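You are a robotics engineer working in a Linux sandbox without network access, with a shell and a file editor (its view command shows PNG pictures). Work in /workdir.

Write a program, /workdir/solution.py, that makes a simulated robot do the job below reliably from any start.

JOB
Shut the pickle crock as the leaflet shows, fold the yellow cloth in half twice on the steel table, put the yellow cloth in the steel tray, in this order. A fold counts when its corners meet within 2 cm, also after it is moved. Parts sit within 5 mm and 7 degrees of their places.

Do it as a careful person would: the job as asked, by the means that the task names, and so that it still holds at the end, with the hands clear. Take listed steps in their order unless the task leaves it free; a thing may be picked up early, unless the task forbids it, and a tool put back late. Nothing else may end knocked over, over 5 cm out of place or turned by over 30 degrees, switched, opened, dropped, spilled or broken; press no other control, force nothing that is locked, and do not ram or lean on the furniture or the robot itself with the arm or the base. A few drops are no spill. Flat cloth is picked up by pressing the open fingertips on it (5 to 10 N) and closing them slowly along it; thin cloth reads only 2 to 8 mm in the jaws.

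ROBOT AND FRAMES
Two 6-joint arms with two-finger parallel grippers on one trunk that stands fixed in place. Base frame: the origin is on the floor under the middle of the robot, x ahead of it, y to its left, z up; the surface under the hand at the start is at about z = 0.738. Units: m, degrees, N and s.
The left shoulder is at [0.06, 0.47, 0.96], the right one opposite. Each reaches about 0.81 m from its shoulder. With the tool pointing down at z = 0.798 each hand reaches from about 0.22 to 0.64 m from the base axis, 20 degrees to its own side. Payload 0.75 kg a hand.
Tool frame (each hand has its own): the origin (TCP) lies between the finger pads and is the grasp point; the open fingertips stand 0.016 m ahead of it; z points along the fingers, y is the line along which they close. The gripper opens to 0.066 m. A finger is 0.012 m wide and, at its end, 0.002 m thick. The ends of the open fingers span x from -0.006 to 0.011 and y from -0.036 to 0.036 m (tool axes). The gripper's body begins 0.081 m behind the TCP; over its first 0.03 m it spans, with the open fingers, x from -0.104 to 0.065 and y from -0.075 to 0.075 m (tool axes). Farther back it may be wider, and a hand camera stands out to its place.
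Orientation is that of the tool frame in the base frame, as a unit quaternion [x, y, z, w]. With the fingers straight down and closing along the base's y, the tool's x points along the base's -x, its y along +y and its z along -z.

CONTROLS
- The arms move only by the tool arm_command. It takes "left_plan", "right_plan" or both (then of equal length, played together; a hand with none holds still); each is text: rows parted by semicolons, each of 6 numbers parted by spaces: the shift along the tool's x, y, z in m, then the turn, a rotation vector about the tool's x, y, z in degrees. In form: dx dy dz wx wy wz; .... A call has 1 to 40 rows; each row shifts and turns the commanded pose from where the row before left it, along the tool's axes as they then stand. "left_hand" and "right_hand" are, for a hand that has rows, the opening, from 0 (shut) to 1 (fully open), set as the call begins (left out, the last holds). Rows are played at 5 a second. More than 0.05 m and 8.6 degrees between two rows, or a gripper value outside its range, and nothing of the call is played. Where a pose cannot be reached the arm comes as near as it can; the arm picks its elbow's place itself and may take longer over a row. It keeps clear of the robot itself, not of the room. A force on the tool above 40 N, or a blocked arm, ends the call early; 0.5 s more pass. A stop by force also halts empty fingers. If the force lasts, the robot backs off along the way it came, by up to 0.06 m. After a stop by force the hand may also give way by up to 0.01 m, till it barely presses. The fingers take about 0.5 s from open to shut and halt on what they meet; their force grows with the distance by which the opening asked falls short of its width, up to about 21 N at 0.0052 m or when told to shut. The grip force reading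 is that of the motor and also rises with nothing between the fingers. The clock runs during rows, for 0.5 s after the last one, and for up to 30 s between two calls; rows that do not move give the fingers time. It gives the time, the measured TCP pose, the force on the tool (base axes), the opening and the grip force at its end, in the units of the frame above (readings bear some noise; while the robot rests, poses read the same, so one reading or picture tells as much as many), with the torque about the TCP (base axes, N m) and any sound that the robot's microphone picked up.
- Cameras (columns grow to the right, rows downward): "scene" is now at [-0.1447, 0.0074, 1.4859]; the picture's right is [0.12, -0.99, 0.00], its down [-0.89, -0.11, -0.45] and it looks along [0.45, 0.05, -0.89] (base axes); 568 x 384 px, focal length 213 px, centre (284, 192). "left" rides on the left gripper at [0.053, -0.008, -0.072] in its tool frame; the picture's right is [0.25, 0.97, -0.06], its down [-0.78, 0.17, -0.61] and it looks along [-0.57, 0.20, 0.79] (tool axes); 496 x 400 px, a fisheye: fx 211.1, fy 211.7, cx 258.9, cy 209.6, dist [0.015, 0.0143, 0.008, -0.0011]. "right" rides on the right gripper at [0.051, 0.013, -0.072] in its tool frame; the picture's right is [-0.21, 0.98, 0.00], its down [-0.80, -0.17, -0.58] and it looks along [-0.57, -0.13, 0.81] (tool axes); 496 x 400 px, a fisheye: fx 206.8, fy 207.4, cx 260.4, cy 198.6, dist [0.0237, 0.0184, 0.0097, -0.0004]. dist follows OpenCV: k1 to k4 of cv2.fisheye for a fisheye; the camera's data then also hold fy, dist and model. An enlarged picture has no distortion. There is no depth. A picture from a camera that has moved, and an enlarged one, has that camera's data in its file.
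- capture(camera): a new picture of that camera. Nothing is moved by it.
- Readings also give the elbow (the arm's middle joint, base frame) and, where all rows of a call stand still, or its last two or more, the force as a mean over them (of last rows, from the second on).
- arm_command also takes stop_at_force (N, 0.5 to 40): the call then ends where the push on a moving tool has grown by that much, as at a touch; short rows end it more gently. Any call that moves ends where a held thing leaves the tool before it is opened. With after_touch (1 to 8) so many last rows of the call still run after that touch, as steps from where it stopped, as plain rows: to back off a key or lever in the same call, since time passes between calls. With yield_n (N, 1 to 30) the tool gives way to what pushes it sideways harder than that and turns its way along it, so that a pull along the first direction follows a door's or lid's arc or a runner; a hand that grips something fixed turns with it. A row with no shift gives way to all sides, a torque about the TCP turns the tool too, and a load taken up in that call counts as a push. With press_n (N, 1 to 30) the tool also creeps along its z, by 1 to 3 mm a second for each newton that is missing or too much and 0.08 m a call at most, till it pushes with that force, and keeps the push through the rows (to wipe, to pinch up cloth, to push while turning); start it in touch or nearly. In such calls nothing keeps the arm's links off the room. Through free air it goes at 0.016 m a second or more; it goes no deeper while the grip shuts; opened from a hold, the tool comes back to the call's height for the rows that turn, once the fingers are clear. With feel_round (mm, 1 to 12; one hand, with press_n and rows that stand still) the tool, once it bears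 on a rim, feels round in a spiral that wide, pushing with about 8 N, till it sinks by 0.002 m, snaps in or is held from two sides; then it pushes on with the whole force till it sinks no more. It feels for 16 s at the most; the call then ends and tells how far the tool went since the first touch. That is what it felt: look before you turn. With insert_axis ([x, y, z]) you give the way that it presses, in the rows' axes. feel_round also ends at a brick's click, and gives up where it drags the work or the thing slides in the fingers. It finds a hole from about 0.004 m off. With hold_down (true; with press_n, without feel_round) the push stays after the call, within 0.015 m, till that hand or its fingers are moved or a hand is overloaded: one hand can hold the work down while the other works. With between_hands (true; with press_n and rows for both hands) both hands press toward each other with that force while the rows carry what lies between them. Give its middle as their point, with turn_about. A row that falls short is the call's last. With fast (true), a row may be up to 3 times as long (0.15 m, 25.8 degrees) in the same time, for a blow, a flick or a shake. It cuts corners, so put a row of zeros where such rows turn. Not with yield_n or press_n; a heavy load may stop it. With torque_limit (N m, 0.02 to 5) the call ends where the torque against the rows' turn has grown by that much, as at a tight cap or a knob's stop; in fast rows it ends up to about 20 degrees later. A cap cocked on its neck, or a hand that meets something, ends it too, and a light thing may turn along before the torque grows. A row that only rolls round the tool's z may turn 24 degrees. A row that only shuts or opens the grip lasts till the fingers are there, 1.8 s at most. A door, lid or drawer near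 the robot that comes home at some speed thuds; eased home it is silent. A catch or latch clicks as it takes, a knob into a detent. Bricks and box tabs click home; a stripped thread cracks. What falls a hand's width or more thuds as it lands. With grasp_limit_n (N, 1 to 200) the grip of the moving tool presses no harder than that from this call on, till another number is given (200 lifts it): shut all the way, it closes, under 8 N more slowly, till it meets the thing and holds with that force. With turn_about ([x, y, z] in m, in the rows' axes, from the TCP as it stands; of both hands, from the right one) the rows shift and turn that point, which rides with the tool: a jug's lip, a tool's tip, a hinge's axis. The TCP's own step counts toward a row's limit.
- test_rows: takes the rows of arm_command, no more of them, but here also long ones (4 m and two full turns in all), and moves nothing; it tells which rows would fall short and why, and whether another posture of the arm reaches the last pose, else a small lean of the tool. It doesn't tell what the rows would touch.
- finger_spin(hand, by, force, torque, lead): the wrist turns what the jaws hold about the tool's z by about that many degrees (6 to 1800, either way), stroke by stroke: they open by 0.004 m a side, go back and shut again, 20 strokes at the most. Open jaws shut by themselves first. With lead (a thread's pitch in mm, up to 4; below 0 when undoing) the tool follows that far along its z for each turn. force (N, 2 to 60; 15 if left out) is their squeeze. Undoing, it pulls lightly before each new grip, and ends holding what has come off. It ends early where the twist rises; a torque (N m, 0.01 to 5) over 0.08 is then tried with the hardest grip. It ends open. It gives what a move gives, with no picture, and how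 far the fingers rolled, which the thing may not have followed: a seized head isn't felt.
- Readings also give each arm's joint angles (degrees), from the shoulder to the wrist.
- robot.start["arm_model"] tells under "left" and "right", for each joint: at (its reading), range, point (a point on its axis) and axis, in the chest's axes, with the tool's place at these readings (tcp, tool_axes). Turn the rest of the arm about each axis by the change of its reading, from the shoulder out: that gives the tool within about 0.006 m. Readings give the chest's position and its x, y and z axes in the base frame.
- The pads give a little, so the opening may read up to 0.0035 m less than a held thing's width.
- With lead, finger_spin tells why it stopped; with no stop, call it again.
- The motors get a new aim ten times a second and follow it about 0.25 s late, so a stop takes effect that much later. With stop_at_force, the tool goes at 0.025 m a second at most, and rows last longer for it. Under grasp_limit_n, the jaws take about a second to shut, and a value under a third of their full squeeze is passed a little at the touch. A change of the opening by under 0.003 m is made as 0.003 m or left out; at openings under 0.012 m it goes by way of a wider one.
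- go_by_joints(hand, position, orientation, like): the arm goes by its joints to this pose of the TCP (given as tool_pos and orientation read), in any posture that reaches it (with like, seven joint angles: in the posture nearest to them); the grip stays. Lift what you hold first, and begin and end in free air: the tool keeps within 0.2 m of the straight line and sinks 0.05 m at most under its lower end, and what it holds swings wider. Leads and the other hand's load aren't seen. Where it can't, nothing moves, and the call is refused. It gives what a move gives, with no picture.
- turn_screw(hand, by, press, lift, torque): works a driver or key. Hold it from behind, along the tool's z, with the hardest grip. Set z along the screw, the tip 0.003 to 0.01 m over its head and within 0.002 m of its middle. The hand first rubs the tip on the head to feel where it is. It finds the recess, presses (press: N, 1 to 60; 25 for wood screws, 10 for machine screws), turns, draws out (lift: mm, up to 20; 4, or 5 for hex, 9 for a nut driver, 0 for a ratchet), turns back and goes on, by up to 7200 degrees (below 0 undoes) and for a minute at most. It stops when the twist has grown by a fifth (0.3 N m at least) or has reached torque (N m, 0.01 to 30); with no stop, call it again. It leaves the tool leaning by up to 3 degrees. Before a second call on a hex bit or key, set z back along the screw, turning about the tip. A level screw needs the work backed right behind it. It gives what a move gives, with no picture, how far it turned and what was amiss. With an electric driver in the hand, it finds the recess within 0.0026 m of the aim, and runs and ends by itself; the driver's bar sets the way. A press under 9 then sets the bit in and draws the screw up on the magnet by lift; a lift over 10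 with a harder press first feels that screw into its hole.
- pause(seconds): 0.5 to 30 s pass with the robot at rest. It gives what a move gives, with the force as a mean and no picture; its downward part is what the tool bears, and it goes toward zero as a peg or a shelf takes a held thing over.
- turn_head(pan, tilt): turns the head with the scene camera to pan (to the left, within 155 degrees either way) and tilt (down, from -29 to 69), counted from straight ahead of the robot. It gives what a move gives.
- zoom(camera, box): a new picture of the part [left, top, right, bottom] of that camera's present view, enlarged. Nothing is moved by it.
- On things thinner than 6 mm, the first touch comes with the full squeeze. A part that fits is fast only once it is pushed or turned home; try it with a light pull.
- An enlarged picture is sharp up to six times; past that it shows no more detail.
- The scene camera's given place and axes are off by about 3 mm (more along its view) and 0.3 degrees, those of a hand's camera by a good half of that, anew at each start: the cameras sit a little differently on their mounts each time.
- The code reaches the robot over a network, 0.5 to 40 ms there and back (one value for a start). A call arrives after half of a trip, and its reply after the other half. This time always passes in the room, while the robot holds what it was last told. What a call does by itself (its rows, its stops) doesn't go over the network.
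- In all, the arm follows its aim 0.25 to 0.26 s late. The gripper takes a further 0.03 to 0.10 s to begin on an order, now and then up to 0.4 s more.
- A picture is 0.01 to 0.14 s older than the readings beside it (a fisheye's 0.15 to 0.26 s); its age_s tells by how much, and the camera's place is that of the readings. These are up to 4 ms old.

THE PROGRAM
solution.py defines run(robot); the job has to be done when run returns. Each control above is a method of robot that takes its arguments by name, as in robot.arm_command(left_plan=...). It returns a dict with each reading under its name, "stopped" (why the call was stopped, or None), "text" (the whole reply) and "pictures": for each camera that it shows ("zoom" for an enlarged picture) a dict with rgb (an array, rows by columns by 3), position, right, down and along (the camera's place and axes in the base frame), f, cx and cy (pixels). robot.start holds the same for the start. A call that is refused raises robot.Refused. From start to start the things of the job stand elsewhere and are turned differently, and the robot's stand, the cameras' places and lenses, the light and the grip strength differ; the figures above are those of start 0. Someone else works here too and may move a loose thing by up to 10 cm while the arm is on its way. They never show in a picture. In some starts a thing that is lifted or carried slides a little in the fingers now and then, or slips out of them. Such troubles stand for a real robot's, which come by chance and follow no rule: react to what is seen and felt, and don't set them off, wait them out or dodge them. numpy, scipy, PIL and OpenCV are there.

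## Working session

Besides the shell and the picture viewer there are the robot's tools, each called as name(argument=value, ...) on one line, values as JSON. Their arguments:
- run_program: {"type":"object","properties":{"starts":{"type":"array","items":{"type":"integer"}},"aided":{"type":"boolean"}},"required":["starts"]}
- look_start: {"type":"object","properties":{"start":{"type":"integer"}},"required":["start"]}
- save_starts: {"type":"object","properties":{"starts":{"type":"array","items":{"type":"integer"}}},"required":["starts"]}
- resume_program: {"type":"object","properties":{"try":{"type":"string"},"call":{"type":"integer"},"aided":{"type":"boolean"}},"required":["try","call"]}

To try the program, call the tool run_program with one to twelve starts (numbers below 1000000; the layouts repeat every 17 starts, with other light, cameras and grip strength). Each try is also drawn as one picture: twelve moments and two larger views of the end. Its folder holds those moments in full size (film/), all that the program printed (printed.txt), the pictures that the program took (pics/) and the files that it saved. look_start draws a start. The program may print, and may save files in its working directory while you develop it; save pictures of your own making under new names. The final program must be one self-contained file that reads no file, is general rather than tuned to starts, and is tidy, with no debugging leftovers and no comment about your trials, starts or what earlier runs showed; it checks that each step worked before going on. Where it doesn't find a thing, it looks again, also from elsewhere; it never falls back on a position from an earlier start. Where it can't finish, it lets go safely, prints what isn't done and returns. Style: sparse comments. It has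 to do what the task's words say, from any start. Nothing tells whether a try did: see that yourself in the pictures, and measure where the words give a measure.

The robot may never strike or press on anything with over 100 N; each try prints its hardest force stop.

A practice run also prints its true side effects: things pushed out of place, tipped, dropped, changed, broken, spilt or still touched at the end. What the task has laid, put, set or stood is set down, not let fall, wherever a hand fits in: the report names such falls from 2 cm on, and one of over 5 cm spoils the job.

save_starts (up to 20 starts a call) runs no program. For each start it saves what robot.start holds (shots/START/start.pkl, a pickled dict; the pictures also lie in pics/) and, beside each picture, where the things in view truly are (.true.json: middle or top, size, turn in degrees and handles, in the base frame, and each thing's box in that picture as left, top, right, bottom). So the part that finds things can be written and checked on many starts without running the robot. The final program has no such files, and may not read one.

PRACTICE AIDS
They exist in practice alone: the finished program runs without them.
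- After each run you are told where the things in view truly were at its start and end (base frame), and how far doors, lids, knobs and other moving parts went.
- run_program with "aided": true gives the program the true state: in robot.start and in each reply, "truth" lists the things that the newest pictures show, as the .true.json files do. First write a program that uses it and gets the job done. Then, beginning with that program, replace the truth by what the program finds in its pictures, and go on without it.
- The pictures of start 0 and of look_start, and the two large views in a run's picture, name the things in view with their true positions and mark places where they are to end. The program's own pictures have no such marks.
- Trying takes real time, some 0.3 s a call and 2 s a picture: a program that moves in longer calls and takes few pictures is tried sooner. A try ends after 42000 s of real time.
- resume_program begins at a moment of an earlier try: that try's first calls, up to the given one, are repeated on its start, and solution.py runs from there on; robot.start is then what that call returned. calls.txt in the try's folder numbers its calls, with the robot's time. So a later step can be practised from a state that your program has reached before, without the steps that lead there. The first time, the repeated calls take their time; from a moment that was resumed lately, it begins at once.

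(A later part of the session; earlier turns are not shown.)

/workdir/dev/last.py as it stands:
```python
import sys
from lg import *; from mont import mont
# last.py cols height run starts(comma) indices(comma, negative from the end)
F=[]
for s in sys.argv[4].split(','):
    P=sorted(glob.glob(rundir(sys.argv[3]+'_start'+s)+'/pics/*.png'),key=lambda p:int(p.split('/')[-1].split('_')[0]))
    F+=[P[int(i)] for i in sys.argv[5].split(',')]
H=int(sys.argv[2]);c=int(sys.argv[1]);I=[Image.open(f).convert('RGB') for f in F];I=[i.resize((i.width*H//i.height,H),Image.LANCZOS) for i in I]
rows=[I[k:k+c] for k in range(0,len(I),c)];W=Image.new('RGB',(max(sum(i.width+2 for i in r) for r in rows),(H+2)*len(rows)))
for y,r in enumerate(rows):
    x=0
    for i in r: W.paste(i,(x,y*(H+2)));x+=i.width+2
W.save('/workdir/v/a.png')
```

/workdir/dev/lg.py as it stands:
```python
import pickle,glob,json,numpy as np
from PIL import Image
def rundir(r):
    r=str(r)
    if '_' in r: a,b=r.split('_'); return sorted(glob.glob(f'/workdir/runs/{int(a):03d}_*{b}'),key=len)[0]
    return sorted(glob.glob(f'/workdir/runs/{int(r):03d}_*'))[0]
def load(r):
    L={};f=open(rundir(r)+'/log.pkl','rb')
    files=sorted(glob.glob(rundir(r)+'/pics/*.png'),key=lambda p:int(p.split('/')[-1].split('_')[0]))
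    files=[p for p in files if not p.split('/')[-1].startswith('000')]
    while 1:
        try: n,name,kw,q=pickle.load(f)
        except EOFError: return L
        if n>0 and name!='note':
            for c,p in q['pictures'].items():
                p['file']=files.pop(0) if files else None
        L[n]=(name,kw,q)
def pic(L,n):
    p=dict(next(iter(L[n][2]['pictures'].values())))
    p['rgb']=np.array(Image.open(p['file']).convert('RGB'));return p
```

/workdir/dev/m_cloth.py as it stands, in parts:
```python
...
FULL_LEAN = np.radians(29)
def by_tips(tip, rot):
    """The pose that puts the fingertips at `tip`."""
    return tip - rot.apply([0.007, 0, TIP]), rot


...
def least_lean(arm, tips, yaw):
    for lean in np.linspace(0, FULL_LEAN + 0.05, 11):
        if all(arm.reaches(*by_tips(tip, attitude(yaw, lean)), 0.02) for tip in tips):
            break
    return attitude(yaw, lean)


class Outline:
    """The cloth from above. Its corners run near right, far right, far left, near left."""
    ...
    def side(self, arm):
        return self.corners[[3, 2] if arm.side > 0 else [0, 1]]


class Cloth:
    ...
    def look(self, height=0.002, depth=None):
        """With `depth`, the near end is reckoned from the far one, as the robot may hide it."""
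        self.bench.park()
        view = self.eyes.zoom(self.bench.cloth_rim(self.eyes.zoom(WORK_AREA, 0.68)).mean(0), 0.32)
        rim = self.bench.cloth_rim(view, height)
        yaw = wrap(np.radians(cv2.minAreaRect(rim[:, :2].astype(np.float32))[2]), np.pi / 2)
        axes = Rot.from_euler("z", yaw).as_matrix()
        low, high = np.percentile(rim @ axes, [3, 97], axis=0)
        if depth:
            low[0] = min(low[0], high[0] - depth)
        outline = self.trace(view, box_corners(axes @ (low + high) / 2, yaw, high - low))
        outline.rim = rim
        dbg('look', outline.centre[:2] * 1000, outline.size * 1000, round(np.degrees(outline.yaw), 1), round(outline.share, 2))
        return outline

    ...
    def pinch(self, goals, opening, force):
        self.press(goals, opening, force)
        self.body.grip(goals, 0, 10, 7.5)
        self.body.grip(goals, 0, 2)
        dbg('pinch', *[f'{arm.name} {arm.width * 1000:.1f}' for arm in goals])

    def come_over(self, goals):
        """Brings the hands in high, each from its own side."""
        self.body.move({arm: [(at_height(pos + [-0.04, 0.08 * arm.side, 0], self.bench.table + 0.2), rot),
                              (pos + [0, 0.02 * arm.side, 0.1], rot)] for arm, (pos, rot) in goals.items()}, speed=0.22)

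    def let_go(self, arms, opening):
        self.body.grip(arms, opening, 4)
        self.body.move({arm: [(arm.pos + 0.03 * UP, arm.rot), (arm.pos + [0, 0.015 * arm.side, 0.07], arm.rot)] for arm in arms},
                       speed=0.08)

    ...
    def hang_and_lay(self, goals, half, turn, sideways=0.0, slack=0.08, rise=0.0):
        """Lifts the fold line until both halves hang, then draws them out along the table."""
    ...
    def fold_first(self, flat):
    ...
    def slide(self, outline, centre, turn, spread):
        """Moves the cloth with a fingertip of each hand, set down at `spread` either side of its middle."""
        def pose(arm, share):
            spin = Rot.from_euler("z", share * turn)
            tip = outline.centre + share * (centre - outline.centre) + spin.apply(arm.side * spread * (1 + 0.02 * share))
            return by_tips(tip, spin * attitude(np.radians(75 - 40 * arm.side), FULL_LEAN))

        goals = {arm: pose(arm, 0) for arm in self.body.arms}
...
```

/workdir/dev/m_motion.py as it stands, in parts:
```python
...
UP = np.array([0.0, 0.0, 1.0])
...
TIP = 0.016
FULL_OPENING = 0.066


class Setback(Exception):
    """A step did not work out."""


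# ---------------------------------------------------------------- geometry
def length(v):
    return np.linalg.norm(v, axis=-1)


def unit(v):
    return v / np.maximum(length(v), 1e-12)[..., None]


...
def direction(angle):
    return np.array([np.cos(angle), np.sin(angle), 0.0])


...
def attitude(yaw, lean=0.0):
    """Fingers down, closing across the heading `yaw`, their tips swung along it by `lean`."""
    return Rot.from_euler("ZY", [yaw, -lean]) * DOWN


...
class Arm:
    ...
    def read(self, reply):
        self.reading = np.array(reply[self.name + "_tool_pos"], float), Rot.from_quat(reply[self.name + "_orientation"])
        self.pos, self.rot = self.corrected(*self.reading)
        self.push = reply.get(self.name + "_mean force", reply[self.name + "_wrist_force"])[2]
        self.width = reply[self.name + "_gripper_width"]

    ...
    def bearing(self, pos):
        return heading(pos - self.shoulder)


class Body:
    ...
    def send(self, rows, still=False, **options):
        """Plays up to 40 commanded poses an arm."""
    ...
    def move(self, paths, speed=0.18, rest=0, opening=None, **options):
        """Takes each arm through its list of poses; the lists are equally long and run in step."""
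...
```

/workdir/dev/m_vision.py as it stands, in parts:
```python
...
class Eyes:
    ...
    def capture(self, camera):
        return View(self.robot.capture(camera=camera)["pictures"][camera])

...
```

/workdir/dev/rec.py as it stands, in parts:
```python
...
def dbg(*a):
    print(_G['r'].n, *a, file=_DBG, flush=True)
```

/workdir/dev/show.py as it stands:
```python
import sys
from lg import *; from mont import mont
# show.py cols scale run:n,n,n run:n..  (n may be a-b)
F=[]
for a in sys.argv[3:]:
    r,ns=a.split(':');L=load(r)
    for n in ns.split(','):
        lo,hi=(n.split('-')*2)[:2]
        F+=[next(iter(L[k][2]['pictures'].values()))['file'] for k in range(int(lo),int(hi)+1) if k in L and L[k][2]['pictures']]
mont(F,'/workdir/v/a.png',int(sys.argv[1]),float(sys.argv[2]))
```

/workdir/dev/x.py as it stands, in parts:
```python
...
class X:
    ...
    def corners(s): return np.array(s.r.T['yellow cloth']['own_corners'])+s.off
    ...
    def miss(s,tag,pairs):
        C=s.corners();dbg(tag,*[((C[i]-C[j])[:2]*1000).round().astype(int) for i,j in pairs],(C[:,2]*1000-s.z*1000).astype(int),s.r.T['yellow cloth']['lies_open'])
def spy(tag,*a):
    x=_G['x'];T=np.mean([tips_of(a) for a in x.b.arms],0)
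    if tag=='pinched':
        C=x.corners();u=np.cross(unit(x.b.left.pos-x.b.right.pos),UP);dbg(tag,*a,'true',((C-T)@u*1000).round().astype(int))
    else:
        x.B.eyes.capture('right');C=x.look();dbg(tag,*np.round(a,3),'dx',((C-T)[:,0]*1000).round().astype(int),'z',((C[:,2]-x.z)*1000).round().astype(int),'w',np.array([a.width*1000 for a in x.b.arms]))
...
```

run_program(starts=[0,3,4,9,13], aided=true)

```text
start 0: the program ran to its end; ended at 95 s after 62 calls; force stops 0; side effects: drying cloth is still touched; picture: runs/027_start0/film.png
truly, at the start (base frame, m): wooden disc middle [0.398, 0.345, 0.767], turned -89.0 degrees; stone ring middle [0.528, 0.217, 0.755], turned -78.0 degrees; stone ring middle [0.599, 0.233, 0.752], turned -84.0 degrees; crock lid middle [0.32, 0.242, 0.767], turned -89.0 degrees; yellow cloth middle [0.428, -0.04, 0.739], its own corners [[0.29, 0.163, 0.739], [0.27, -0.233, 0.743], [0.568, -0.244, 0.739], [0.584, 0.153, 0.739]], 100% lying open; steel table top [0.585, -0.041, 0.738], turned -89.0 degrees; cloth tray top [0.464, -0.397, 0.742], turned -103.0 degrees; crock work board middle [0.423, 0.291, 0.742], turned -89.0 degrees; pickle crock middle [0.525, 0.335, 0.796], turned -89.0 degrees
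truly, at the end (base frame, m): wooden disc middle [0.398, 0.345, 0.767], turned -89.0 degrees; stone ring middle [0.528, 0.217, 0.755], turned -78.0 degrees; stone ring middle [0.599, 0.233, 0.752], turned -84.0 degrees; crock lid middle [0.32, 0.242, 0.767], turned -89.0 degrees; yellow cloth middle [0.253, -0.103, 0.952], its own corners [[0.246, -0.024, 0.762], [0.197, -0.052, 1.118], [0.205, -0.063, 1.094], [0.226, -0.059, 0.748]], 8% lying open; steel table top [0.585, -0.041, 0.738], turned -89.0 degrees; cloth tray top [0.464, -0.397, 0.742], turned -103.0 degrees; pickle crock middle [0.525, 0.335, 0.796], turned -89.0 degrees; crock work board middle [0.423, 0.291, 0.742], turned -89.0 degrees

start 3: the program ran to its end; ended at 121 s after 80 calls; force stops 0; side effects: none; picture: runs/027_start3/film.png
truly, at the start (base frame, m): wooden disc middle [0.399, 0.475, 0.763], turned 176.0 degrees; stone ring middle [0.506, 0.306, 0.751], turned -91.0 degrees; stone ring middle [0.57, 0.29, 0.751], turned -165.0 degrees; crock lid middle [0.355, 0.323, 0.763], turned -85.0 degrees; yellow cloth middle [0.515, 0.042, 0.735], its own corners [[0.351, 0.224, 0.735], [0.387, -0.171, 0.739], [0.683, -0.141, 0.735], [0.644, 0.254, 0.736]], 100% lying open; steel table top [0.637, 0.058, 0.735], turned -85.0 degrees; cloth tray top [0.548, -0.275, 0.739], turned -81.0 degrees; crock work board middle [0.454, 0.379, 0.739], turned -85.0 degrees; pickle crock middle [0.553, 0.429, 0.792], turned -85.0 degrees; steel tray middle [0.548, -0.275, 0.746], turned -81.0 degrees
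truly, at the end (base frame, m): wooden disc middle [0.399, 0.475, 0.763], turned 176.0 degrees; stone ring middle [0.506, 0.306, 0.751], turned -91.0 degrees; stone ring middle [0.57, 0.29, 0.751], turned -165.0 degrees; crock lid middle [0.355, 0.323, 0.763], turned -85.0 degrees; yellow cloth middle [0.437, -0.037, 0.74], its own corners [[0.334, 0.018, 0.735], [0.401, 0.042, 0.742], [0.345, 0.016, 0.739], [0.33, 0.025, 0.738]], 25% lying open; steel table top [0.637, 0.058, 0.735], turned -85.0 degrees; cloth tray top [0.548, -0.275, 0.739], turned -81.0 degrees; pickle crock middle [0.553, 0.429, 0.792], turned -85.0 degrees; crock work board middle [0.454, 0.379, 0.739], turned -85.0 degrees

start 4: the program ran to its end; ended at 121 s after 79 calls; force stops 0; side effects: none; picture: runs/027_start4/film.png
truly, at the start (base frame, m): wooden disc middle [0.449, 0.383, 0.765], turned -85.0 degrees; stone ring middle [0.465, 0.249, 0.753], turned 122.0 degrees; stone ring middle [0.652, 0.248, 0.751], turned 105.0 degrees; crock lid middle [0.379, 0.274, 0.765], turned -85.0 degrees; yellow cloth middle [0.555, -0.011, 0.737], its own corners [[0.394, 0.175, 0.737], [0.422, -0.221, 0.741], [0.719, -0.196, 0.737], [0.687, 0.2, 0.737]], 100% lying open; steel table top [0.664, 0.012, 0.736], turned -85.0 degrees; cloth tray top [0.581, -0.352, 0.74], turned -100.0 degrees; crock work board middle [0.478, 0.33, 0.74], turned -85.0 degrees; pickle crock middle [0.576, 0.382, 0.794], turned -85.0 degrees
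truly, at the end (base frame, m): wooden disc middle [0.449, 0.383, 0.765], turned -85.0 degrees; stone ring middle [0.465, 0.249, 0.753], turned 122.0 degrees; stone ring middle [0.652, 0.248, 0.751], turned 105.0 degrees; crock lid middle [0.379, 0.274, 0.765], turned -85.0 degrees; yellow cloth middle [0.479, -0.075, 0.747], its own corners [[0.373, -0.06, 0.737], [0.395, -0.074, 0.739], [0.551, -0.136, 0.765], [0.359, -0.111, 0.738]], 29% lying open; steel table top [0.664, 0.012, 0.736], turned -85.0 degrees; cloth tray top [0.581, -0.352, 0.74], turned -99.0 degrees; pickle crock middle [0.576, 0.382, 0.794], turned -85.0 degrees; crock work board middle [0.478, 0.33, 0.74], turned -85.0 degrees; steel tray middle [0.581, -0.352, 0.747], turned -99.0 degrees

start 9: the program ran to its end; ended at 115 s after 77 calls; force stops 0; side effects: none; picture: runs/027_start9/film.png
truly, at the start (base frame, m): wooden disc middle [0.426, 0.297, 0.767], turned -110.0 degrees; stone ring middle [0.441, 0.129, 0.755], turned -9.0 degrees; stone ring middle [0.627, 0.124, 0.751], turned 57.0 degrees; crock lid middle [0.338, 0.17, 0.767], turned -95.0 degrees; yellow cloth middle [0.425, -0.126, 0.739], its own corners [[0.296, 0.083, 0.739], [0.258, -0.312, 0.743], [0.555, -0.337, 0.739], [0.59, 0.059, 0.74]], 100% lying open; steel table top [0.569, -0.141, 0.738], turned -95.0 degrees; cloth tray top [0.423, -0.456, 0.742], turned -94.0 degrees; crock work board middle [0.446, 0.207, 0.742], turned -95.0 degrees; pickle crock middle [0.552, 0.239, 0.796], turned -95.0 degrees; steel tray middle [0.423, -0.456, 0.749], turned -94.0 degrees; pickle crock leaflet middle [0.761, -0.095, 0.871], turned -95.0 degrees
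truly, at the end (base frame, m): wooden disc middle [0.426, 0.297, 0.767], turned -110.0 degrees; stone ring middle [0.441, 0.129, 0.755], turned -9.0 degrees; stone ring middle [0.627, 0.124, 0.751], turned 57.0 degrees; crock lid middle [0.338, 0.17, 0.767], turned -95.0 degrees; yellow cloth middle [0.393, -0.201, 0.75], its own corners [[0.316, -0.131, 0.739], [0.32, -0.126, 0.741], [0.318, -0.134, 0.741], [0.28, -0.164, 0.739]], 21% lying open; steel table top [0.569, -0.141, 0.738], turned -95.0 degrees; cloth tray top [0.423, -0.456, 0.742], turned -94.0 degrees; steel tray middle [0.423, -0.456, 0.749], turned -94.0 degrees

start 13: the program ran to its end; ended at 96 s after 66 calls; force stops 0; side effects: drying cloth is still touched; picture: runs/027_start13/film.png
truly, at the start (base frame, m): wooden disc middle [0.327, 0.364, 0.776], turned 174.0 degrees; stone ring middle [0.47, 0.175, 0.764], turned 171.0 degrees; stone ring middle [0.6, 0.15, 0.756], turned -88.0 degrees; crock lid middle [0.292, 0.224, 0.776], turned -88.0 degrees; yellow cloth middle [0.404, -0.069, 0.748], its own corners [[0.25, 0.122, 0.748], [0.263, -0.275, 0.752], [0.561, -0.261, 0.748], [0.544, 0.136, 0.748]], 100% lying open; steel table top [0.562, -0.053, 0.747], turned -88.0 degrees; cloth tray top [0.453, -0.405, 0.751], turned -96.0 degrees; crock work board middle [0.394, 0.275, 0.751], turned -88.0 degrees; pickle crock middle [0.495, 0.321, 0.805], turned -88.0 degrees
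truly, at the end (base frame, m): wooden disc middle [0.327, 0.364, 0.776], turned 174.0 degrees; stone ring middle [0.47, 0.175, 0.764], turned 171.0 degrees; stone ring middle [0.6, 0.15, 0.756], turned -88.0 degrees; crock lid middle [0.292, 0.224, 0.776], turned -88.0 degrees; yellow cloth middle [0.258, -0.147, 0.969], its own corners [[0.262, -0.069, 0.781], [0.214, -0.123, 1.076], [0.216, -0.14, 1.043], [0.234, -0.141, 0.761]], 9% lying open; steel table top [0.562, -0.053, 0.747], turned -88.0 degrees; cloth tray top [0.453, -0.405, 0.751], turned -96.0 degrees; pickle crock middle [0.495, 0.321, 0.805], turned -88.0 degrees; crock work board middle [0.394, 0.275, 0.751], turned -88.0 degrees
```

```bash
cd /workdir/dev; EX='calib\|look' ./dd 27 0 3 4 9 13 | grep -v true | grep -v 'hang 0'; python last.py 4 250 27 0,3,4,9,13 -9,-7,-5,-1
```

```text
== 0
38 pinch left 2.2 right 2.2
49 FOLD1 [8 5] [5 1] [2 8 1 1] 0.51
59 pinch right 10.5
61 pinched T [ 397 -210    0] [-81 351   2] [-67 -31  32] [-61 -38  11] [-73 356   1] 10.5
62 STOP ['right hand out of reach, approached as far as the arm can: row 30 (row 30: joint 6 at its end (1 is at the shoulder); short by 0.005 m and 2.0 degrees)']
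62 n move
    self.send({arm: poses[first:first + 40] for arm, poses in rows.items()}, **options)
    ~~~~~~~~~^^^^^^^^^^^^^^^^^^^^^^^^^^^^^^^^^^^^^^^^^^^^^^^^^^^^^^^^^^^^^^^^^^^^^^^^^^
  File "solution.py", line 165, in send
    raise Setback(reply["stopped"] or "a pose is out of reach")
<run_path>.Setback: a pose is out of reach

== 3
38 pinch left 2.1 right 4.6
49 FOLD1 [ 1 -8] [25 -9] [2 2 0 0] 0.52
63 pinch right 8.8
65 pinched T [ 428 -132   -3] [-63 365   2] [-51 -28   2] [-23 -30   3] [-61 357   0] 8.8
67 hang T [289 -21 396] [ 7 39 25] [ 29  58 384] [  7  38 412] [10 45 23] 2.4
70 out T [578 -16 160] [-237   40    0] [ 32  62 159] [  6  41 175] [-241   47    3] 2.4
72 back T [542 -19 131] [-200   43    0] [ 37  61 129] [  2  40 145] [-204   50    3] 2.4
74 down T [377 -16  13] [-41  37   0] [29 58  7] [-20  27  30] [-46  44   3] 2.4
77 free T [374 -28  72] [-40  49   0] [27 73  7] [-29  47   4] [-44  56   3] 45.1
80 FOLD2 0.045 12 0.03 [67 24] [11 -2] [-4  7] [0 7 4 3] 0.25
== 4
40 pinch left 2.1 right 2.1
51 FOLD1 [ 3 -2] [24 -7] [3 2 1 1] 0.52
62 pinch right 4.2
64 pinched T [ 460 -190   -2] [-68 363   3] [-58 -29   1] [-30 -23   3] [-65 359   1] 4.2
66 hang T [314 -72 405] [-36 -22  45] [-43  17 380] [ -9 -70 246] [24  5  1] 2.7
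69 out T [600 -67 171] [-223   14    1] [-45  22 147] [-26 -63  13] [-242  -36    3] 2.7
71 back T [564 -71 139] [-186   18    2] [-49  10 119] [ 10 -61  19] [-205  -32    3] 2.7
73 down T [397 -66  13] [-27  14   1] [-4 -1  3] [147 -64  32] [-40 -38   2] 2.7
76 free T [394 -79  74] [-23  27   1] [-1 13  3] [155 -49  29] [-37 -24   2] 35.7
79 FOLD2 0.036 12 0.03 [ 22 -14] [178 -76] [-14 -51] [ 1  3 29  2] 0.29
== 9
39 pinch left 6.6 right 2.1
50 FOLD1 [8 5] [3 1] [2 7 1 1] 0.52
60 pinch right 7.7
62 pinched T [ 393 -307    1] [-78 352   2] [-51 -35   6] [-50 -31   4] [-71 356   1] 7.7
64 hang T [ 246 -202  392] [ 4 60 35] [-35  26 366] [-26  25 364] [-8 50 24] 4.2
67 out T [ 533 -195  158] [-212   61    1] [-41  25 132] [-32  22 129] [-248   30    1] 4.2
69 back T [ 499 -196  131] [-178   61    1] [-44  20 113] [-36  16 109] [-214   30    1] 4.2
71 down T [ 342 -195   14] [-26  58   1] [-24  52   9] [-23  46   7] [-61  25   1] 4.2
74 free T [ 339 -207   79] [-22  70   1] [-18  75   3] [-20  67   3] [-58  37   1] 50.0
77 FOLD2 0.05 15 0.015 [4 5] [ 2 -3] [-36 -33] [1 3 3 1] 0.21
== 13
39 pinch left 2.5 right 2.4
50 FOLD1 [4 4] [3 1] [2 7 1 1] 0.51
60 pinch right 2.4
62 pinched T [ 389 -237    2] [-59 348   3] [-62 -32   5] [-65 -18   1] [-56 351   1] 2.4
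64 hang T [ 248 -132  383] [ 9 59 42] [-37   7 337] [-35 -11 305] [-17 -13  23] 2.4
66 STOP ['right hand out of reach, approached as far as the arm can: row 2 (row 2: joint 6 at its end (1 is at the shoulder); short by 0.014 m and 0.0 degrees)']
66 n move
    self.send({arm: poses[first:first + 40] for arm, poses in rows.items()}, **options)
    ~~~~~~~~~^^^^^^^^^^^^^^^^^^^^^^^^^^^^^^^^^^^^^^^^^^^^^^^^^^^^^^^^^^^^^^^^^^^^^^^^^^
  File "solution.py", line 165, in send
    raise Setback(reply["stopped"] or "a pose is out of reach")
<run_path>.Setback: a pose is out of reach
```

View /workdir/v/a.png

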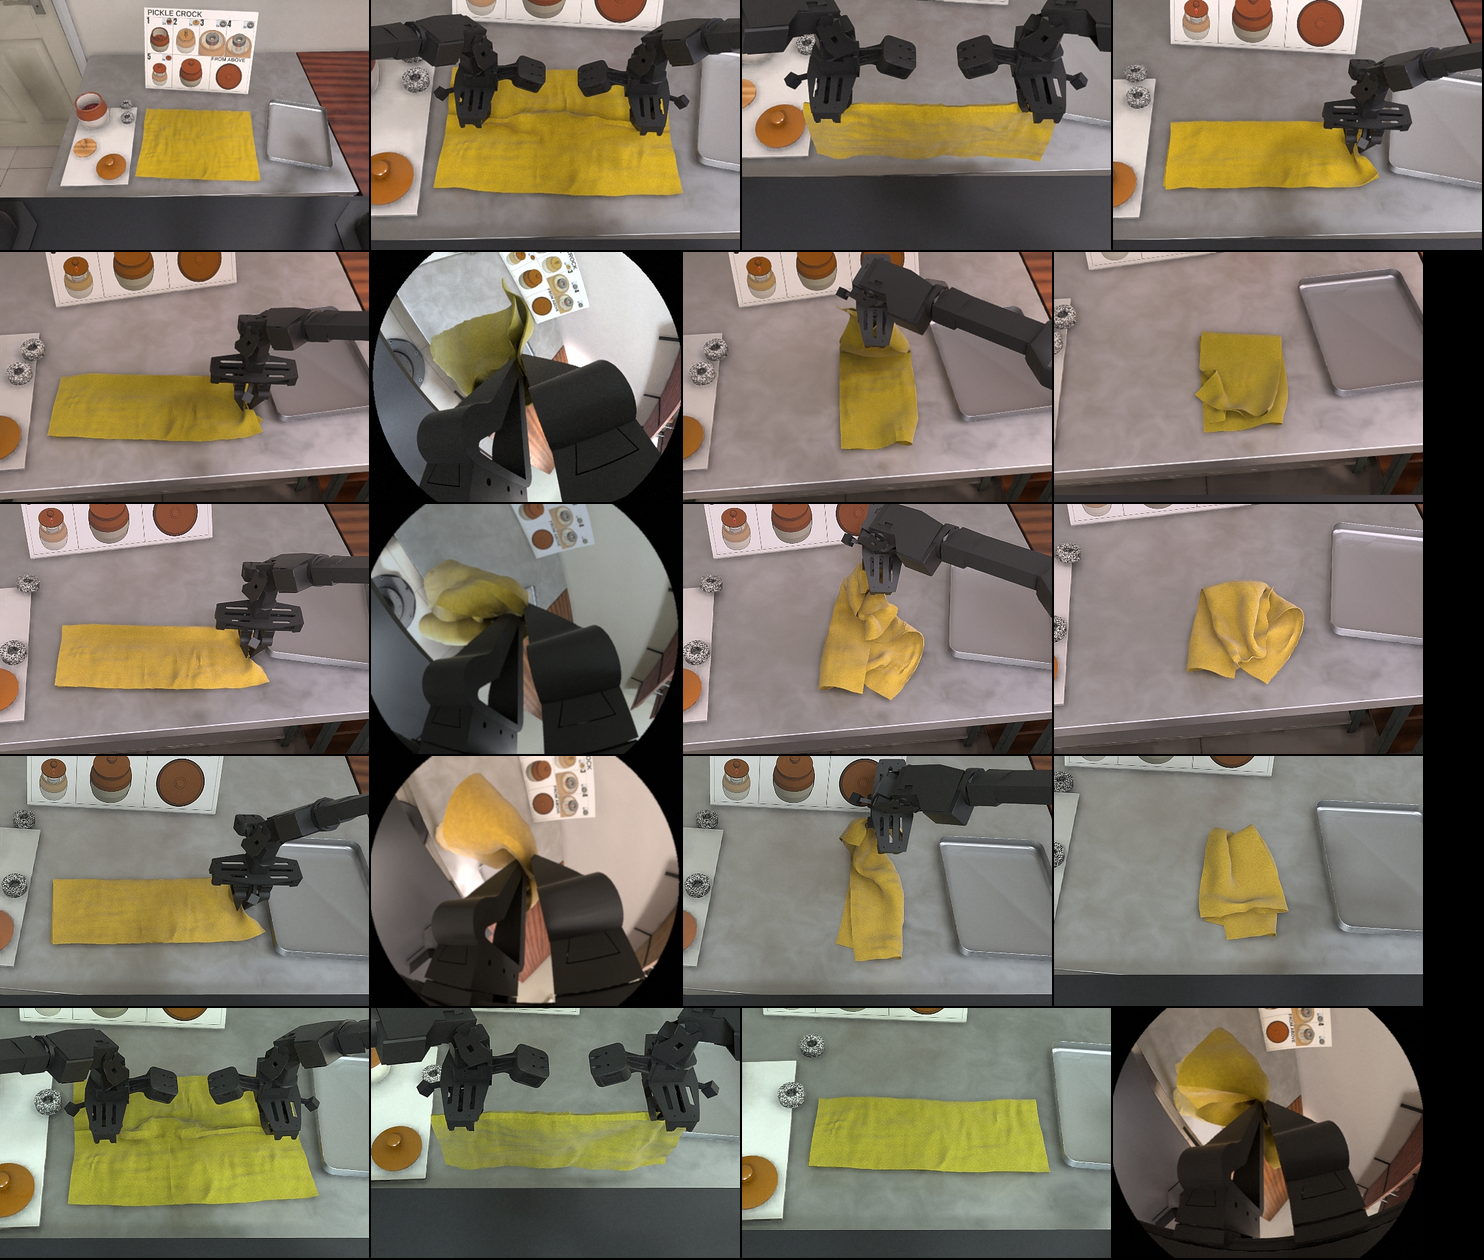

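```bash
cd /workdir/dev; ./dd 27 3 4 | head -30 | grep -B4 FOLD1; python - <<'E'
from lg import *
np.set_printoptions(precision=1,suppress=True,linewidth=200)
for r,ns in (('27_start3',range(42,49)),('26_start3',range(43,50)),('27_start4',range(44,51)),('26_start4',range(44,51))):
    L=load(r);print(r)
    for n in ns:
        nm,k,q=L[n]
        T=[t for t in q.get('truth') or [] if t['name']=='yellow cloth']
        if 'right_tool_pos' in q: print(n,nm,len(k.get('right_plan','').split(';')),np.array(q['left_tool_pos'])*1000,np.array(q['right_tool_pos'])*1000,q['right_gripper_width'],q['right_wrist_force'],q['clock'],len(T))
E
python show.py 3 0.9 027_start3:41,42,49 027_start4:43,44,51
```

```text
38 pinch left 2.1 right 4.6
39 pinched [-4.9 -3.1] [261.2 388.3] 0.66 true [-135 -128  122  128]
42 hang 0.08 dx [ -4 -13  11  -4] z [41 46 63 40] w [1.8 2.1]
49 look [434.4  43.2] [154.3 398.3] -0.8 0.83
49 FOLD1 [ 1 -8] [25 -9] [2 2 0 0] 0.52
--
40 pinch left 2.1 right 2.1
41 pinched [-0.1 -3.1] [268.8 384. ] 0.61 true [-132 -131  124  127]
44 hang 0.08 dx [  3 -26  -3   5] z [45 47 68 44] w [2.1 2. ]
51 look [463.6  -6.9] [151.8 397.8] 0.0 0.83
51 FOLD1 [ 3 -2] [24 -7] [3 2 1 1] 0.52
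27_start3
43 arm_command 10 [393.7 184.8 862.9] [ 385.5 -108.5  865.2] 0.0021 [-3.5, -3.1, -0.1] 55.6 1
44 arm_command 12 [497.7 182.9 760.7] [ 491.  -104.1  764.5] 0.0021 [-6.4, -4.0, 2.2] 58.5 1
45 arm_command 4 [497.7 183.3 760.3] [ 491.5 -103.7  764.4] 0.0301 [-3.1, -2.5, 1.5] 60.1 1
46 arm_command 5 [497.2 196.2 818.7] [ 487.3 -115.6  820.3] 0.0301 [5.8, 3.7, -1.9] 61.6 1
47 arm_command 16 [ 320.5  578.4 1021.6] [ 317.7 -579.4 1019.2] 0.0301 [-1.2, 1.3, -2.5] 65.3 1
26_start3
44 arm_command 10 [394.7 186.7 864.8] [ 386.3 -107.6  869.8] 0.0018 [-3.2, -3.0, -0.6] 55.0 1
45 arm_command 12 [500.7 183.  760.6] [ 494.7 -104.   763.3] 0.0018 [-6.2, -3.6, 2.2] 58.0 1
46 arm_command 4 [500.8 182.1 760.1] [ 494.5 -103.9  763.2] 0.0297 [-5.6, -4.8, 2.0] 59.5 1
47 arm_command 5 [501.  197.  819.5] [ 491.  -118.3  819.4] 0.0297 [5.6, 5.0, -1.7] 61.0 1
48 arm_command 16 [ 317.4  576.5 1022.9] [ 314.  -578.9 1017.6] 0.0297 [-1.2, 0.4, -2.4] 64.7 1
27_start4
45 arm_command 10 [417.4 133.6 868. ] [ 410.9 -150.7  875.6] 0.002 [-4.1, -1.2, 0.1] 61.4 1
46 arm_command 12 [525.2 131.6 760.8] [ 520.5 -149.   767.9] 0.002 [-5.2, -2.4, 1.6] 64.3 1
47 arm_command 4 [524.9 131.8 760.8] [ 520.8 -149.   767.6] 0.03 [-4.6, -2.0, 1.9] 66.7 1
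48 arm_command 5 [524.8 146.3 815.7] [ 514.8 -161.7  824.3] 0.03 [5.9, 3.1, -1.6] 68.2 1
49 arm_command 16 [ 319.8  576.7 1026.4] [ 320.2 -577.6 1021.8] 0.03 [-0.5, -1.4, -1.9] 72.0 1
26_start4
45 arm_command 10 [417.4 133.1 866.7] [ 409.2 -154.   874.2] 0.0019 [-3.5, -2.0, 0.8] 57.4 1
46 arm_command 12 [524.8 132.3 762.5] [ 517.3 -149.6  768.7] 0.0019 [-5.3, -2.6, 2.1] 60.3 1
47 arm_command 4 [524.9 132.8 761.4] [ 517.7 -149.5  768.6] 0.0299 [-5.0, -3.3, 2.7] 61.9 1
48 arm_command 5 [526.1 147.4 818.6] [ 511.8 -163.9  823.4] 0.0299 [5.6, 2.6, -1.3] 63.4 1
49 arm_command 16 [ 323.5  577.6 1029.2] [ 315.9 -579.4 1019.9] 0.0299 [0.1, -0.3, -2.2] 67.1 1
```

View /workdir/v/a.png

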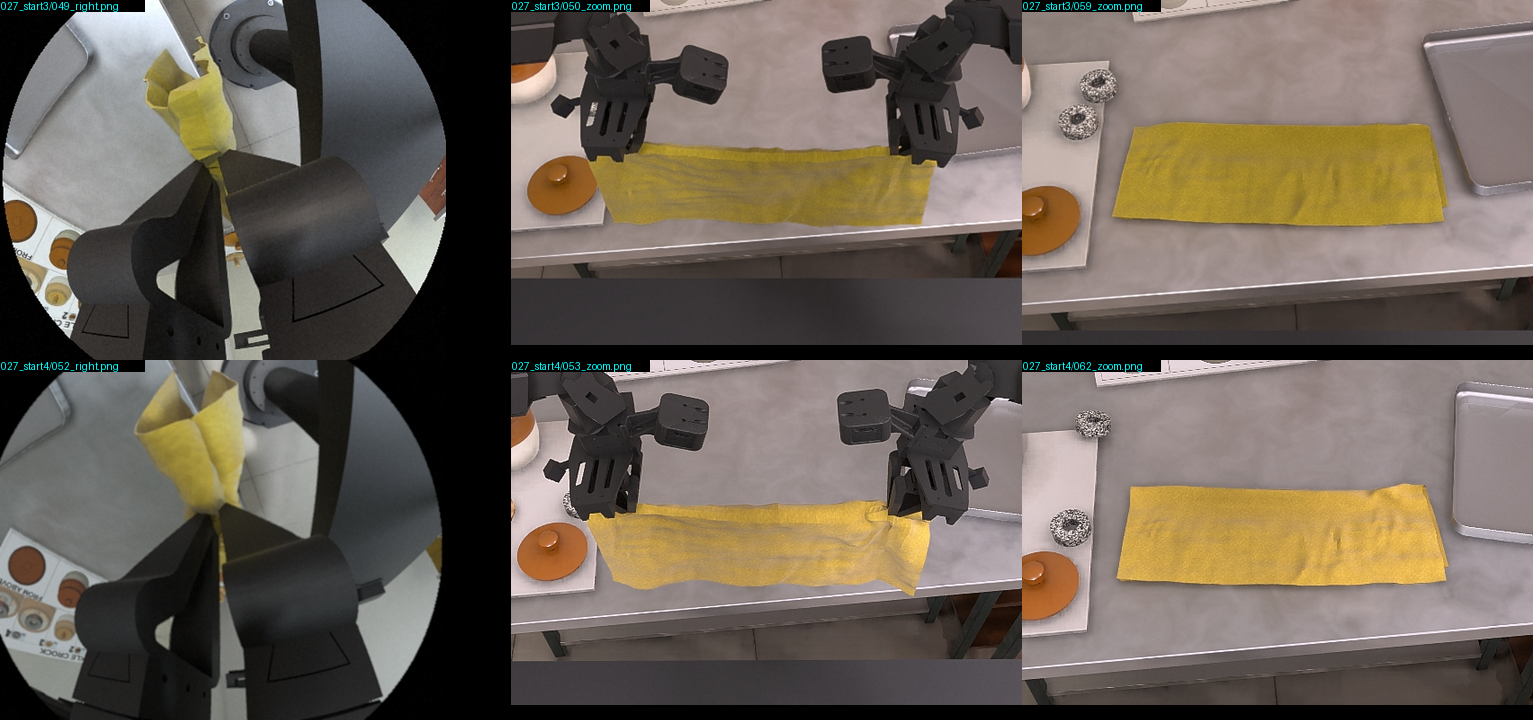

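```bash
cd /workdir/dev; python - <<'E'
import re
s=open('m_motion.py').read()
s=s.replace('''FULL_OPENING = 0.066
''','''FULL_OPENING = 0.066
HAND_BOXES = (((-0.024, 0.024), 0.045, (-0.081, -0.035)), ((-0.036, 0.036), 0.075, (-0.105, -0.081)),
              ((-0.036, 0.036), 0.036, (-0.235, -0.105)), ((0.045, 0.068), 0.022, (-0.095, -0.06)),
              ((-0.117, -0.07), 0.024, (-0.135, -0.085)))
HAND_POINTS = np.array([point for x, y, z in HAND_BOXES
                        for point in product(np.linspace(*x, 4), np.linspace(-y, y, 9), np.linspace(*z, 4))])
''')
open('m_motion.py','w').write(s)
s=open('m_cloth.py').read()
s=s.replace('''            return by_tips(tip, spin * attitude(np.radians(75 - 40 * arm.side), FULL_LEAN))
''','''            lean = Rot.from_rotvec(0.42 * direction(arm.bearing(tip) - np.pi / 2))
            return by_tips(tip, lean * spin * attitude(-0.5 * arm.side - turn / 2))
''')
s=s.replace('''        outline.rim = rim
''','''        if depth:
            far = outline.corners[[1, 1, 2, 2]]
            outline = Outline(far + depth * unit(outline.corners - far), outline.share)
        outline.rim = rim
''')
open('m_cloth.py','w').write(s)
E
cat > t21.py <<'E'
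def I(v): return (np.array(v)*1000).round().astype(int)
def edge_loop(x,trials):
    c,B,b=x.c,x.B,x.b
    for end,op,inside,F in trials:
        flat=c.look()
        tips={arm:flat.side(arm)[max(end,0)]-(op/2+inside)*end*flat.ahead-0.016*arm.side*flat.aside for arm in b.arms}
        goals={arm:by_tips(t,least_lean(arm,[t,t+.1*UP,np.array([.6,t[1],t[2]]),np.array([.4,t[1],t[2]+.3])],flat.yaw-arm.side*np.pi/2)) for arm,t in tips.items()}
        try:
            c.come_over(goals);c.pinch(goals,op,F)
            if all(a.width>.0008 for a in goals):
                goals={arm:(p+.003*arm.side*flat.aside,r) for arm,(p,r) in goals.items()}
                c.hang_and_lay(goals,.297-op-inside,-flat.yaw,slack=.06,rise=-.4*end)
        except Setback as e: dbg('SB',str(e)[:60])
        c.let_go(goals,.04);C=x.look();dbg('EDGE',end,op,inside,F,I([length(C[0]-C[3]),length(C[1]-C[2]),length(C[0]-C[1]),length(C[2]-C[3])]),x.r.T['yellow cloth']['lies_open'])
        if x.r.T['yellow cloth']['lies_open']<.7: break
def landings(x,bias):
    c,B,b=x.c,x.B,x.b;flat=c.look()
    c.fold_first(flat);strip=c.look(.004);x.miss('FOLD1',[(3,0),(2,1)])
    c.slide(strip,np.array([np.clip(B.near_edge+.185,.395,.455),np.clip(.5*flat.centre[1],-.02,.03),strip.centre[2]]),-np.pi/2-.05-strip.yaw,.095*strip.aside-.04*strip.ahead)
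    strip=c.look(.004,.397);x.miss('TURNED',[(3,0),(2,1)])
    mids={arm:strip.side(arm).mean(0) for arm in b.arms};aside=strip.aside;yaw=strip.yaw
    tips={arm:strip.centre+0.058*arm.side*aside-bias*strip.ahead for arm in b.arms}
    goals={arm:by_tips(t,attitude(yaw-arm.side*np.pi/2,FULL_LEAN)) for arm,t in tips.items()}
    c.come_over(goals);c.pinch(goals,.05,16);spy('pinched')
    s=max(B.near_edge+.005,.245);h=.175
    def go(*st,speed=.08,rest=0): b.move({arm:[by_tips(np.array([s+q[0],.058*arm.side,x.z+q[1]]),Rot.from_euler('y',q[2] if len(q)>2 else 0)*attitude(-arm.side*np.pi/2,FULL_LEAN)) for q in st] for arm in b.arms},speed=speed,rest=rest)
    def off():
        B.eyes.capture('left');C=x.corners();return I(C[1:,0]-C[0,0])
    R=h+.08
    def fast():
        for arm in b.arms: arm.rows=[(arm.aim[0]+np.array([dx,0,-dz]),arm.aim[1]) for dx,dz in((.1,.05),(.19,.12),(.22,.15),(.22,.15),(.22,.15))]
        b.send({arm:arm.rows for arm in b.arms},fast=True)
    def jerk():
        go((.5*R,h-.018),(R-.07,.07),rest=2)
        for arm in b.arms: arm.rows=[(arm.aim[0]+np.array([dx,0,0]),arm.aim[1]) for dx in(-.04,.06,-.04,.06,.06)]
        b.send({arm:arm.rows for arm in b.arms},fast=True)
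    styles={'A':lambda:go((.5*R,h-.018),(.7*R,.1)),'graze':lambda:go((.06,h-.01),(.2,h-.03),(.21,.1)),'A2':lambda:go((.5*R,h-.018),(.7*R,.1)),
      'steep':lambda:go((.04,h-.015),(.1,.1)),'quick':lambda:go((.5*R,h-.018),(.7*R,.1),speed=.24),
      'roll':lambda:go((0,h+.012,.5),(.5*R,h-.02,.5),(.6*R,.1,.3)),'rollneg':lambda:go((0,h+.012,-.6),(.5*R,h-.02,-.6),(.7*R,.1,-.3)),'fast':fast,'jerk':jerk,'A3':lambda:go((.5*R,h-.018),(.7*R,.1))}
    for k,(name,f) in enumerate(styles.items()):
        go((.15,h),(.1,h+.05),(0,h+.05),speed=.1,rest=6)
        if k in(0,2,9):spy('hang')
        go((0,h+.02));f();m=off();go((R-.025,.028),(R,.01),rest=2);e=off();C=x.corners();dbg(name,m,e,'y',I(C[1:,1]-C[0,1]))
    c.let_go(goals,.035);c.look(.008);x.miss('FOLD2',[(1,0),(2,0),(3,0)])
def main(x):
    if x.sid in(0,9,10): return landings(x,{0:.003,9:.008,10:.003}[x.sid])
    edge_loop(x,{13:[(1,.024,.004,10),(1,.03,.004,10),(1,.03,-.004,10),(-1,.024,.004,10),(-1,.03,-.004,10)],14:[(1,.03,-.004,10),(1,.036,-.008,10),(1,.02,.004,12),(-1,.03,-.004,10),(-1,.024,.004,10)],15:[(-1,.024,.004,10),(1,.024,.004,10),(1,.024,-.003,10)]}[x.sid])
E
./mk t21.py
```

```text
(no output)
```

run_program(starts=[0,9,10,13,14,15], aided=true)

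```text
start 0: the program ran to its end; ended at 260 s after 150 calls; force stops 0; side effects: none; picture: runs/028_start0/film.png
truly, at the start (base frame, m): wooden disc middle [0.398, 0.345, 0.767], turned -89.0 degrees; stone ring middle [0.528, 0.217, 0.755], turned -78.0 degrees; stone ring middle [0.599, 0.233, 0.752], turned -84.0 degrees; crock lid middle [0.32, 0.242, 0.767], turned -89.0 degrees; yellow cloth middle [0.428, -0.04, 0.739], its own corners [[0.29, 0.163, 0.739], [0.27, -0.233, 0.743], [0.568, -0.244, 0.739], [0.584, 0.153, 0.739]], 100% lying open; steel table top [0.585, -0.041, 0.738], turned -89.0 degrees; cloth tray top [0.464, -0.397, 0.742], turned -103.0 degrees; crock work board middle [0.423, 0.291, 0.742], turned -89.0 degrees; pickle crock middle [0.525, 0.335, 0.796], turned -89.0 degrees
truly, at the end (base frame, m): wooden disc middle [0.398, 0.345, 0.767], turned -89.0 degrees; stone ring middle [0.528, 0.217, 0.755], turned -78.0 degrees; stone ring middle [0.599, 0.233, 0.752], turned -84.0 degrees; crock lid middle [0.32, 0.242, 0.767], turned -89.0 degrees; yellow cloth middle [0.401, -0.016, 0.745], its own corners [[0.333, 0.078, 0.74], [0.3, 0.058, 0.742], [0.275, -0.012, 0.739], [0.292, 0.019, 0.739]], 30% lying open; steel table top [0.585, -0.041, 0.738], turned -89.0 degrees; cloth tray top [0.464, -0.397, 0.742], turned -103.0 degrees; steel tray middle [0.464, -0.397, 0.749], turned -103.0 degrees; pickle crock middle [0.525, 0.335, 0.796], turned -89.0 degrees; crock work board middle [0.423, 0.291, 0.742], turned -89.0 degrees

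start 9: the program ran to its end; ended at 260 s after 148 calls; force stops 0; side effects: none; picture: runs/028_start9/film.png
truly, at the start (base frame, m): wooden disc middle [0.426, 0.297, 0.767], turned -110.0 degrees; stone ring middle [0.441, 0.129, 0.755], turned -9.0 degrees; stone ring middle [0.627, 0.124, 0.751], turned 57.0 degrees; crock lid middle [0.338, 0.17, 0.767], turned -95.0 degrees; yellow cloth middle [0.425, -0.126, 0.739], its own corners [[0.296, 0.083, 0.739], [0.258, -0.312, 0.743], [0.555, -0.337, 0.739], [0.59, 0.059, 0.74]], 100% lying open; steel table top [0.569, -0.141, 0.738], turned -95.0 degrees; cloth tray top [0.423, -0.456, 0.742], turned -94.0 degrees; crock work board middle [0.446, 0.207, 0.742], turned -95.0 degrees; pickle crock middle [0.552, 0.239, 0.796], turned -95.0 degrees; steel tray middle [0.423, -0.456, 0.749], turned -94.0 degrees; pickle crock leaflet middle [0.761, -0.095, 0.871], turned -95.0 degrees
truly, at the end (base frame, m): wooden disc middle [0.426, 0.297, 0.767], turned -110.0 degrees; stone ring middle [0.441, 0.129, 0.755], turned -9.0 degrees; stone ring middle [0.627, 0.124, 0.751], turned 57.0 degrees; crock lid middle [0.338, 0.17, 0.767], turned -95.0 degrees; yellow cloth middle [0.416, 0.013, 0.742], its own corners [[0.324, 0.055, 0.739], [0.345, 0.11, 0.744], [0.34, 0.109, 0.739], [0.306, 0.058, 0.739]], 28% lying open; steel table top [0.569, -0.141, 0.738], turned -95.0 degrees; cloth tray top [0.423, -0.456, 0.742], turned -94.0 degrees; steel tray middle [0.423, -0.456, 0.749], turned -94.0 degrees

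start 10: the program ran to its end; ended at 264 s after 150 calls; force stops 0; side effects: none; picture: runs/028_start10/film.png
truly, at the start (base frame, m): wooden disc middle [0.352, 0.491, 0.768], turned -148.0 degrees; stone ring middle [0.457, 0.341, 0.756], turned -83.0 degrees; stone ring middle [0.591, 0.335, 0.755], turned -127.0 degrees; crock lid middle [0.313, 0.35, 0.768], turned -83.0 degrees; yellow cloth middle [0.447, 0.067, 0.74], its own corners [[0.281, 0.248, 0.74], [0.319, -0.146, 0.744], [0.615, -0.114, 0.74], [0.574, 0.281, 0.741]], 100% lying open; steel table top [0.603, 0.094, 0.74], turned -83.0 degrees; cloth tray top [0.457, -0.294, 0.743], turned -89.0 degrees; pickle crock middle [0.508, 0.462, 0.797], turned -83.0 degrees; crock work board middle [0.411, 0.408, 0.743], turned -83.0 degrees; steel tray middle [0.457, -0.294, 0.75], turned -89.0 degrees
truly, at the end (base frame, m): wooden disc middle [0.352, 0.491, 0.768], turned -148.0 degrees; stone ring middle [0.457, 0.341, 0.756], turned -83.0 degrees; stone ring middle [0.591, 0.335, 0.755], turned -127.0 degrees; crock lid middle [0.313, 0.35, 0.768], turned -83.0 degrees; yellow cloth middle [0.426, 0.01, 0.744], its own corners [[0.351, 0.091, 0.74], [0.335, 0.094, 0.75], [0.336, 0.091, 0.744], [0.341, 0.089, 0.742]], 26% lying open; steel table top [0.603, 0.094, 0.74], turned -83.0 degrees; cloth tray top [0.457, -0.294, 0.743], turned -89.0 degrees; pickle crock middle [0.508, 0.462, 0.797], turned -83.0 degrees; crock work board middle [0.411, 0.408, 0.743], turned -83.0 degrees; steel tray middle [0.457, -0.294, 0.75], turned -89.0 degrees

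start 13: the program ran to its end; ended at 200 s after 119 calls; force stops 0; side effects: none; picture: runs/028_start13/film.png
truly, at the start (base frame, m): wooden disc middle [0.327, 0.364, 0.776], turned 174.0 degrees; stone ring middle [0.47, 0.175, 0.764], turned 171.0 degrees; stone ring middle [0.6, 0.15, 0.756], turned -88.0 degrees; crock lid middle [0.292, 0.224, 0.776], turned -88.0 degrees; yellow cloth middle [0.404, -0.069, 0.748], its own corners [[0.25, 0.122, 0.748], [0.263, -0.275, 0.752], [0.561, -0.261, 0.748], [0.544, 0.136, 0.748]], 100% lying open; steel table top [0.562, -0.053, 0.747], turned -88.0 degrees; cloth tray top [0.453, -0.405, 0.751], turned -96.0 degrees; crock work board middle [0.394, 0.275, 0.751], turned -88.0 degrees; pickle crock middle [0.495, 0.321, 0.805], turned -88.0 degrees
truly, at the end (base frame, m): wooden disc middle [0.327, 0.364, 0.776], turned 174.0 degrees; stone ring middle [0.47, 0.175, 0.764], turned 171.0 degrees; stone ring middle [0.6, 0.15, 0.756], turned -88.0 degrees; crock lid middle [0.292, 0.224, 0.776], turned -88.0 degrees; yellow cloth middle [0.472, -0.043, 0.749], its own corners [[0.351, 0.151, 0.753], [0.352, -0.227, 0.759], [0.574, -0.243, 0.748], [0.573, 0.145, 0.748]], 77% lying open; steel table top [0.562, -0.053, 0.747], turned -88.0 degrees; cloth tray top [0.453, -0.405, 0.751], turned -96.0 degrees; crock work board middle [0.394, 0.275, 0.751], turned -88.0 degrees; steel tray middle [0.453, -0.405, 0.758], turned -96.0 degrees; pickle crock middle [0.495, 0.321, 0.805], turned -88.0 degrees; pickle crock leaflet middle [0.779, 0.045, 0.88], turned -93.0 degrees

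start 14: the program ran to its end; ended at 160 s after 94 calls; force stops 0; side effects: none; picture: runs/028_start14/film.png
truly, at the start (base frame, m): wooden disc middle [0.376, 0.424, 0.762], turned -57.0 degrees; stone ring middle [0.636, 0.227, 0.742], turned 176.0 degrees; stone ring middle [0.467, 0.24, 0.75], turned 176.0 degrees; crock lid middle [0.315, 0.282, 0.762], turned -93.0 degrees; yellow cloth middle [0.383, -0.01, 0.734], its own corners [[0.251, 0.197, 0.734], [0.22, -0.198, 0.738], [0.517, -0.218, 0.734], [0.545, 0.178, 0.735]], 100% lying open; steel table top [0.558, -0.02, 0.734], turned -93.0 degrees; cloth tray top [0.372, -0.345, 0.737], turned -84.0 degrees; pickle crock middle [0.527, 0.359, 0.791], turned -93.0 degrees; crock work board middle [0.422, 0.323, 0.737], turned -93.0 degrees; steel tray middle [0.372, -0.345, 0.744], turned -84.0 degrees; pickle crock leaflet middle [0.743, -0.065, 0.866], turned -84.0 degrees
truly, at the end (base frame, m): wooden disc middle [0.376, 0.424, 0.762], turned -57.0 degrees; stone ring middle [0.636, 0.227, 0.742], turned 176.0 degrees; stone ring middle [0.467, 0.24, 0.75], turned 176.0 degrees; crock lid middle [0.315, 0.282, 0.762], turned -93.0 degrees; yellow cloth middle [0.512, 0.012, 0.735], its own corners [[0.417, 0.215, 0.734], [0.381, -0.177, 0.736], [0.606, -0.185, 0.742], [0.601, 0.197, 0.734]], 69% lying open; steel table top [0.558, -0.02, 0.734], turned -93.0 degrees; cloth tray top [0.372, -0.345, 0.737], turned -84.0 degrees; pickle crock middle [0.527, 0.359, 0.791], turned -93.0 degrees; pickle crock leaflet middle [0.743, -0.065, 0.866], turned -84.0 degrees; crock work board middle [0.422, 0.323, 0.737], turned -93.0 degrees; steel tray middle [0.372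, -0.345, 0.744], turned -84.0 degrees

start 15: the program ran to its end; ended at 129 s after 84 calls; force stops 0; side effects: none; picture: runs/028_start15/film.png
truly, at the start (base frame, m): wooden disc middle [0.378, 0.405, 0.765], turned -88.0 degrees; stone ring middle [0.437, 0.264, 0.753], turned -109.0 degrees; stone ring middle [0.518, 0.269, 0.753], turned -73.0 degrees; crock lid middle [0.302, 0.3, 0.765], turned -88.0 degrees; yellow cloth middle [0.397, 0.006, 0.737], its own corners [[0.24, 0.195, 0.737], [0.259, -0.201, 0.741], [0.556, -0.184, 0.737], [0.535, 0.213, 0.738]], 100% lying open; steel table top [0.572, 0.021, 0.736], turned -88.0 degrees; cloth tray top [0.423, -0.313, 0.74], turned -85.0 degrees; pickle crock middle [0.506, 0.396, 0.794], turned -88.0 degrees; crock work board middle [0.404, 0.35, 0.74], turned -88.0 degrees; steel tray middle [0.423, -0.313, 0.747], turned -85.0 degrees
truly, at the end (base frame, m): wooden disc middle [0.378, 0.405, 0.765], turned -88.0 degrees; stone ring middle [0.437, 0.264, 0.753], turned -109.0 degrees; stone ring middle [0.518, 0.269, 0.753], turned -73.0 degrees; crock lid middle [0.302, 0.3, 0.765], turned -88.0 degrees; yellow cloth middle [0.393, 0.019, 0.737], its own corners [[0.246, 0.208, 0.74], [0.257, -0.184, 0.743], [0.543, -0.164, 0.737], [0.529, 0.221, 0.737]], 97% lying open; steel table top [0.572, 0.021, 0.736], turned -88.0 degrees; cloth tray top [0.423, -0.313, 0.74], turned -85.0 degrees; pickle crock middle [0.506, 0.396, 0.794], turned -88.0 degrees; steel tray middle [0.423, -0.313, 0.747], turned -85.0 degrees; crock work board middle [0.404, 0.35, 0.74], turned -88.0 degrees; pickle crock leaflet middle [0.732, -0.032, 0.869], turned -85.0 degrees
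```

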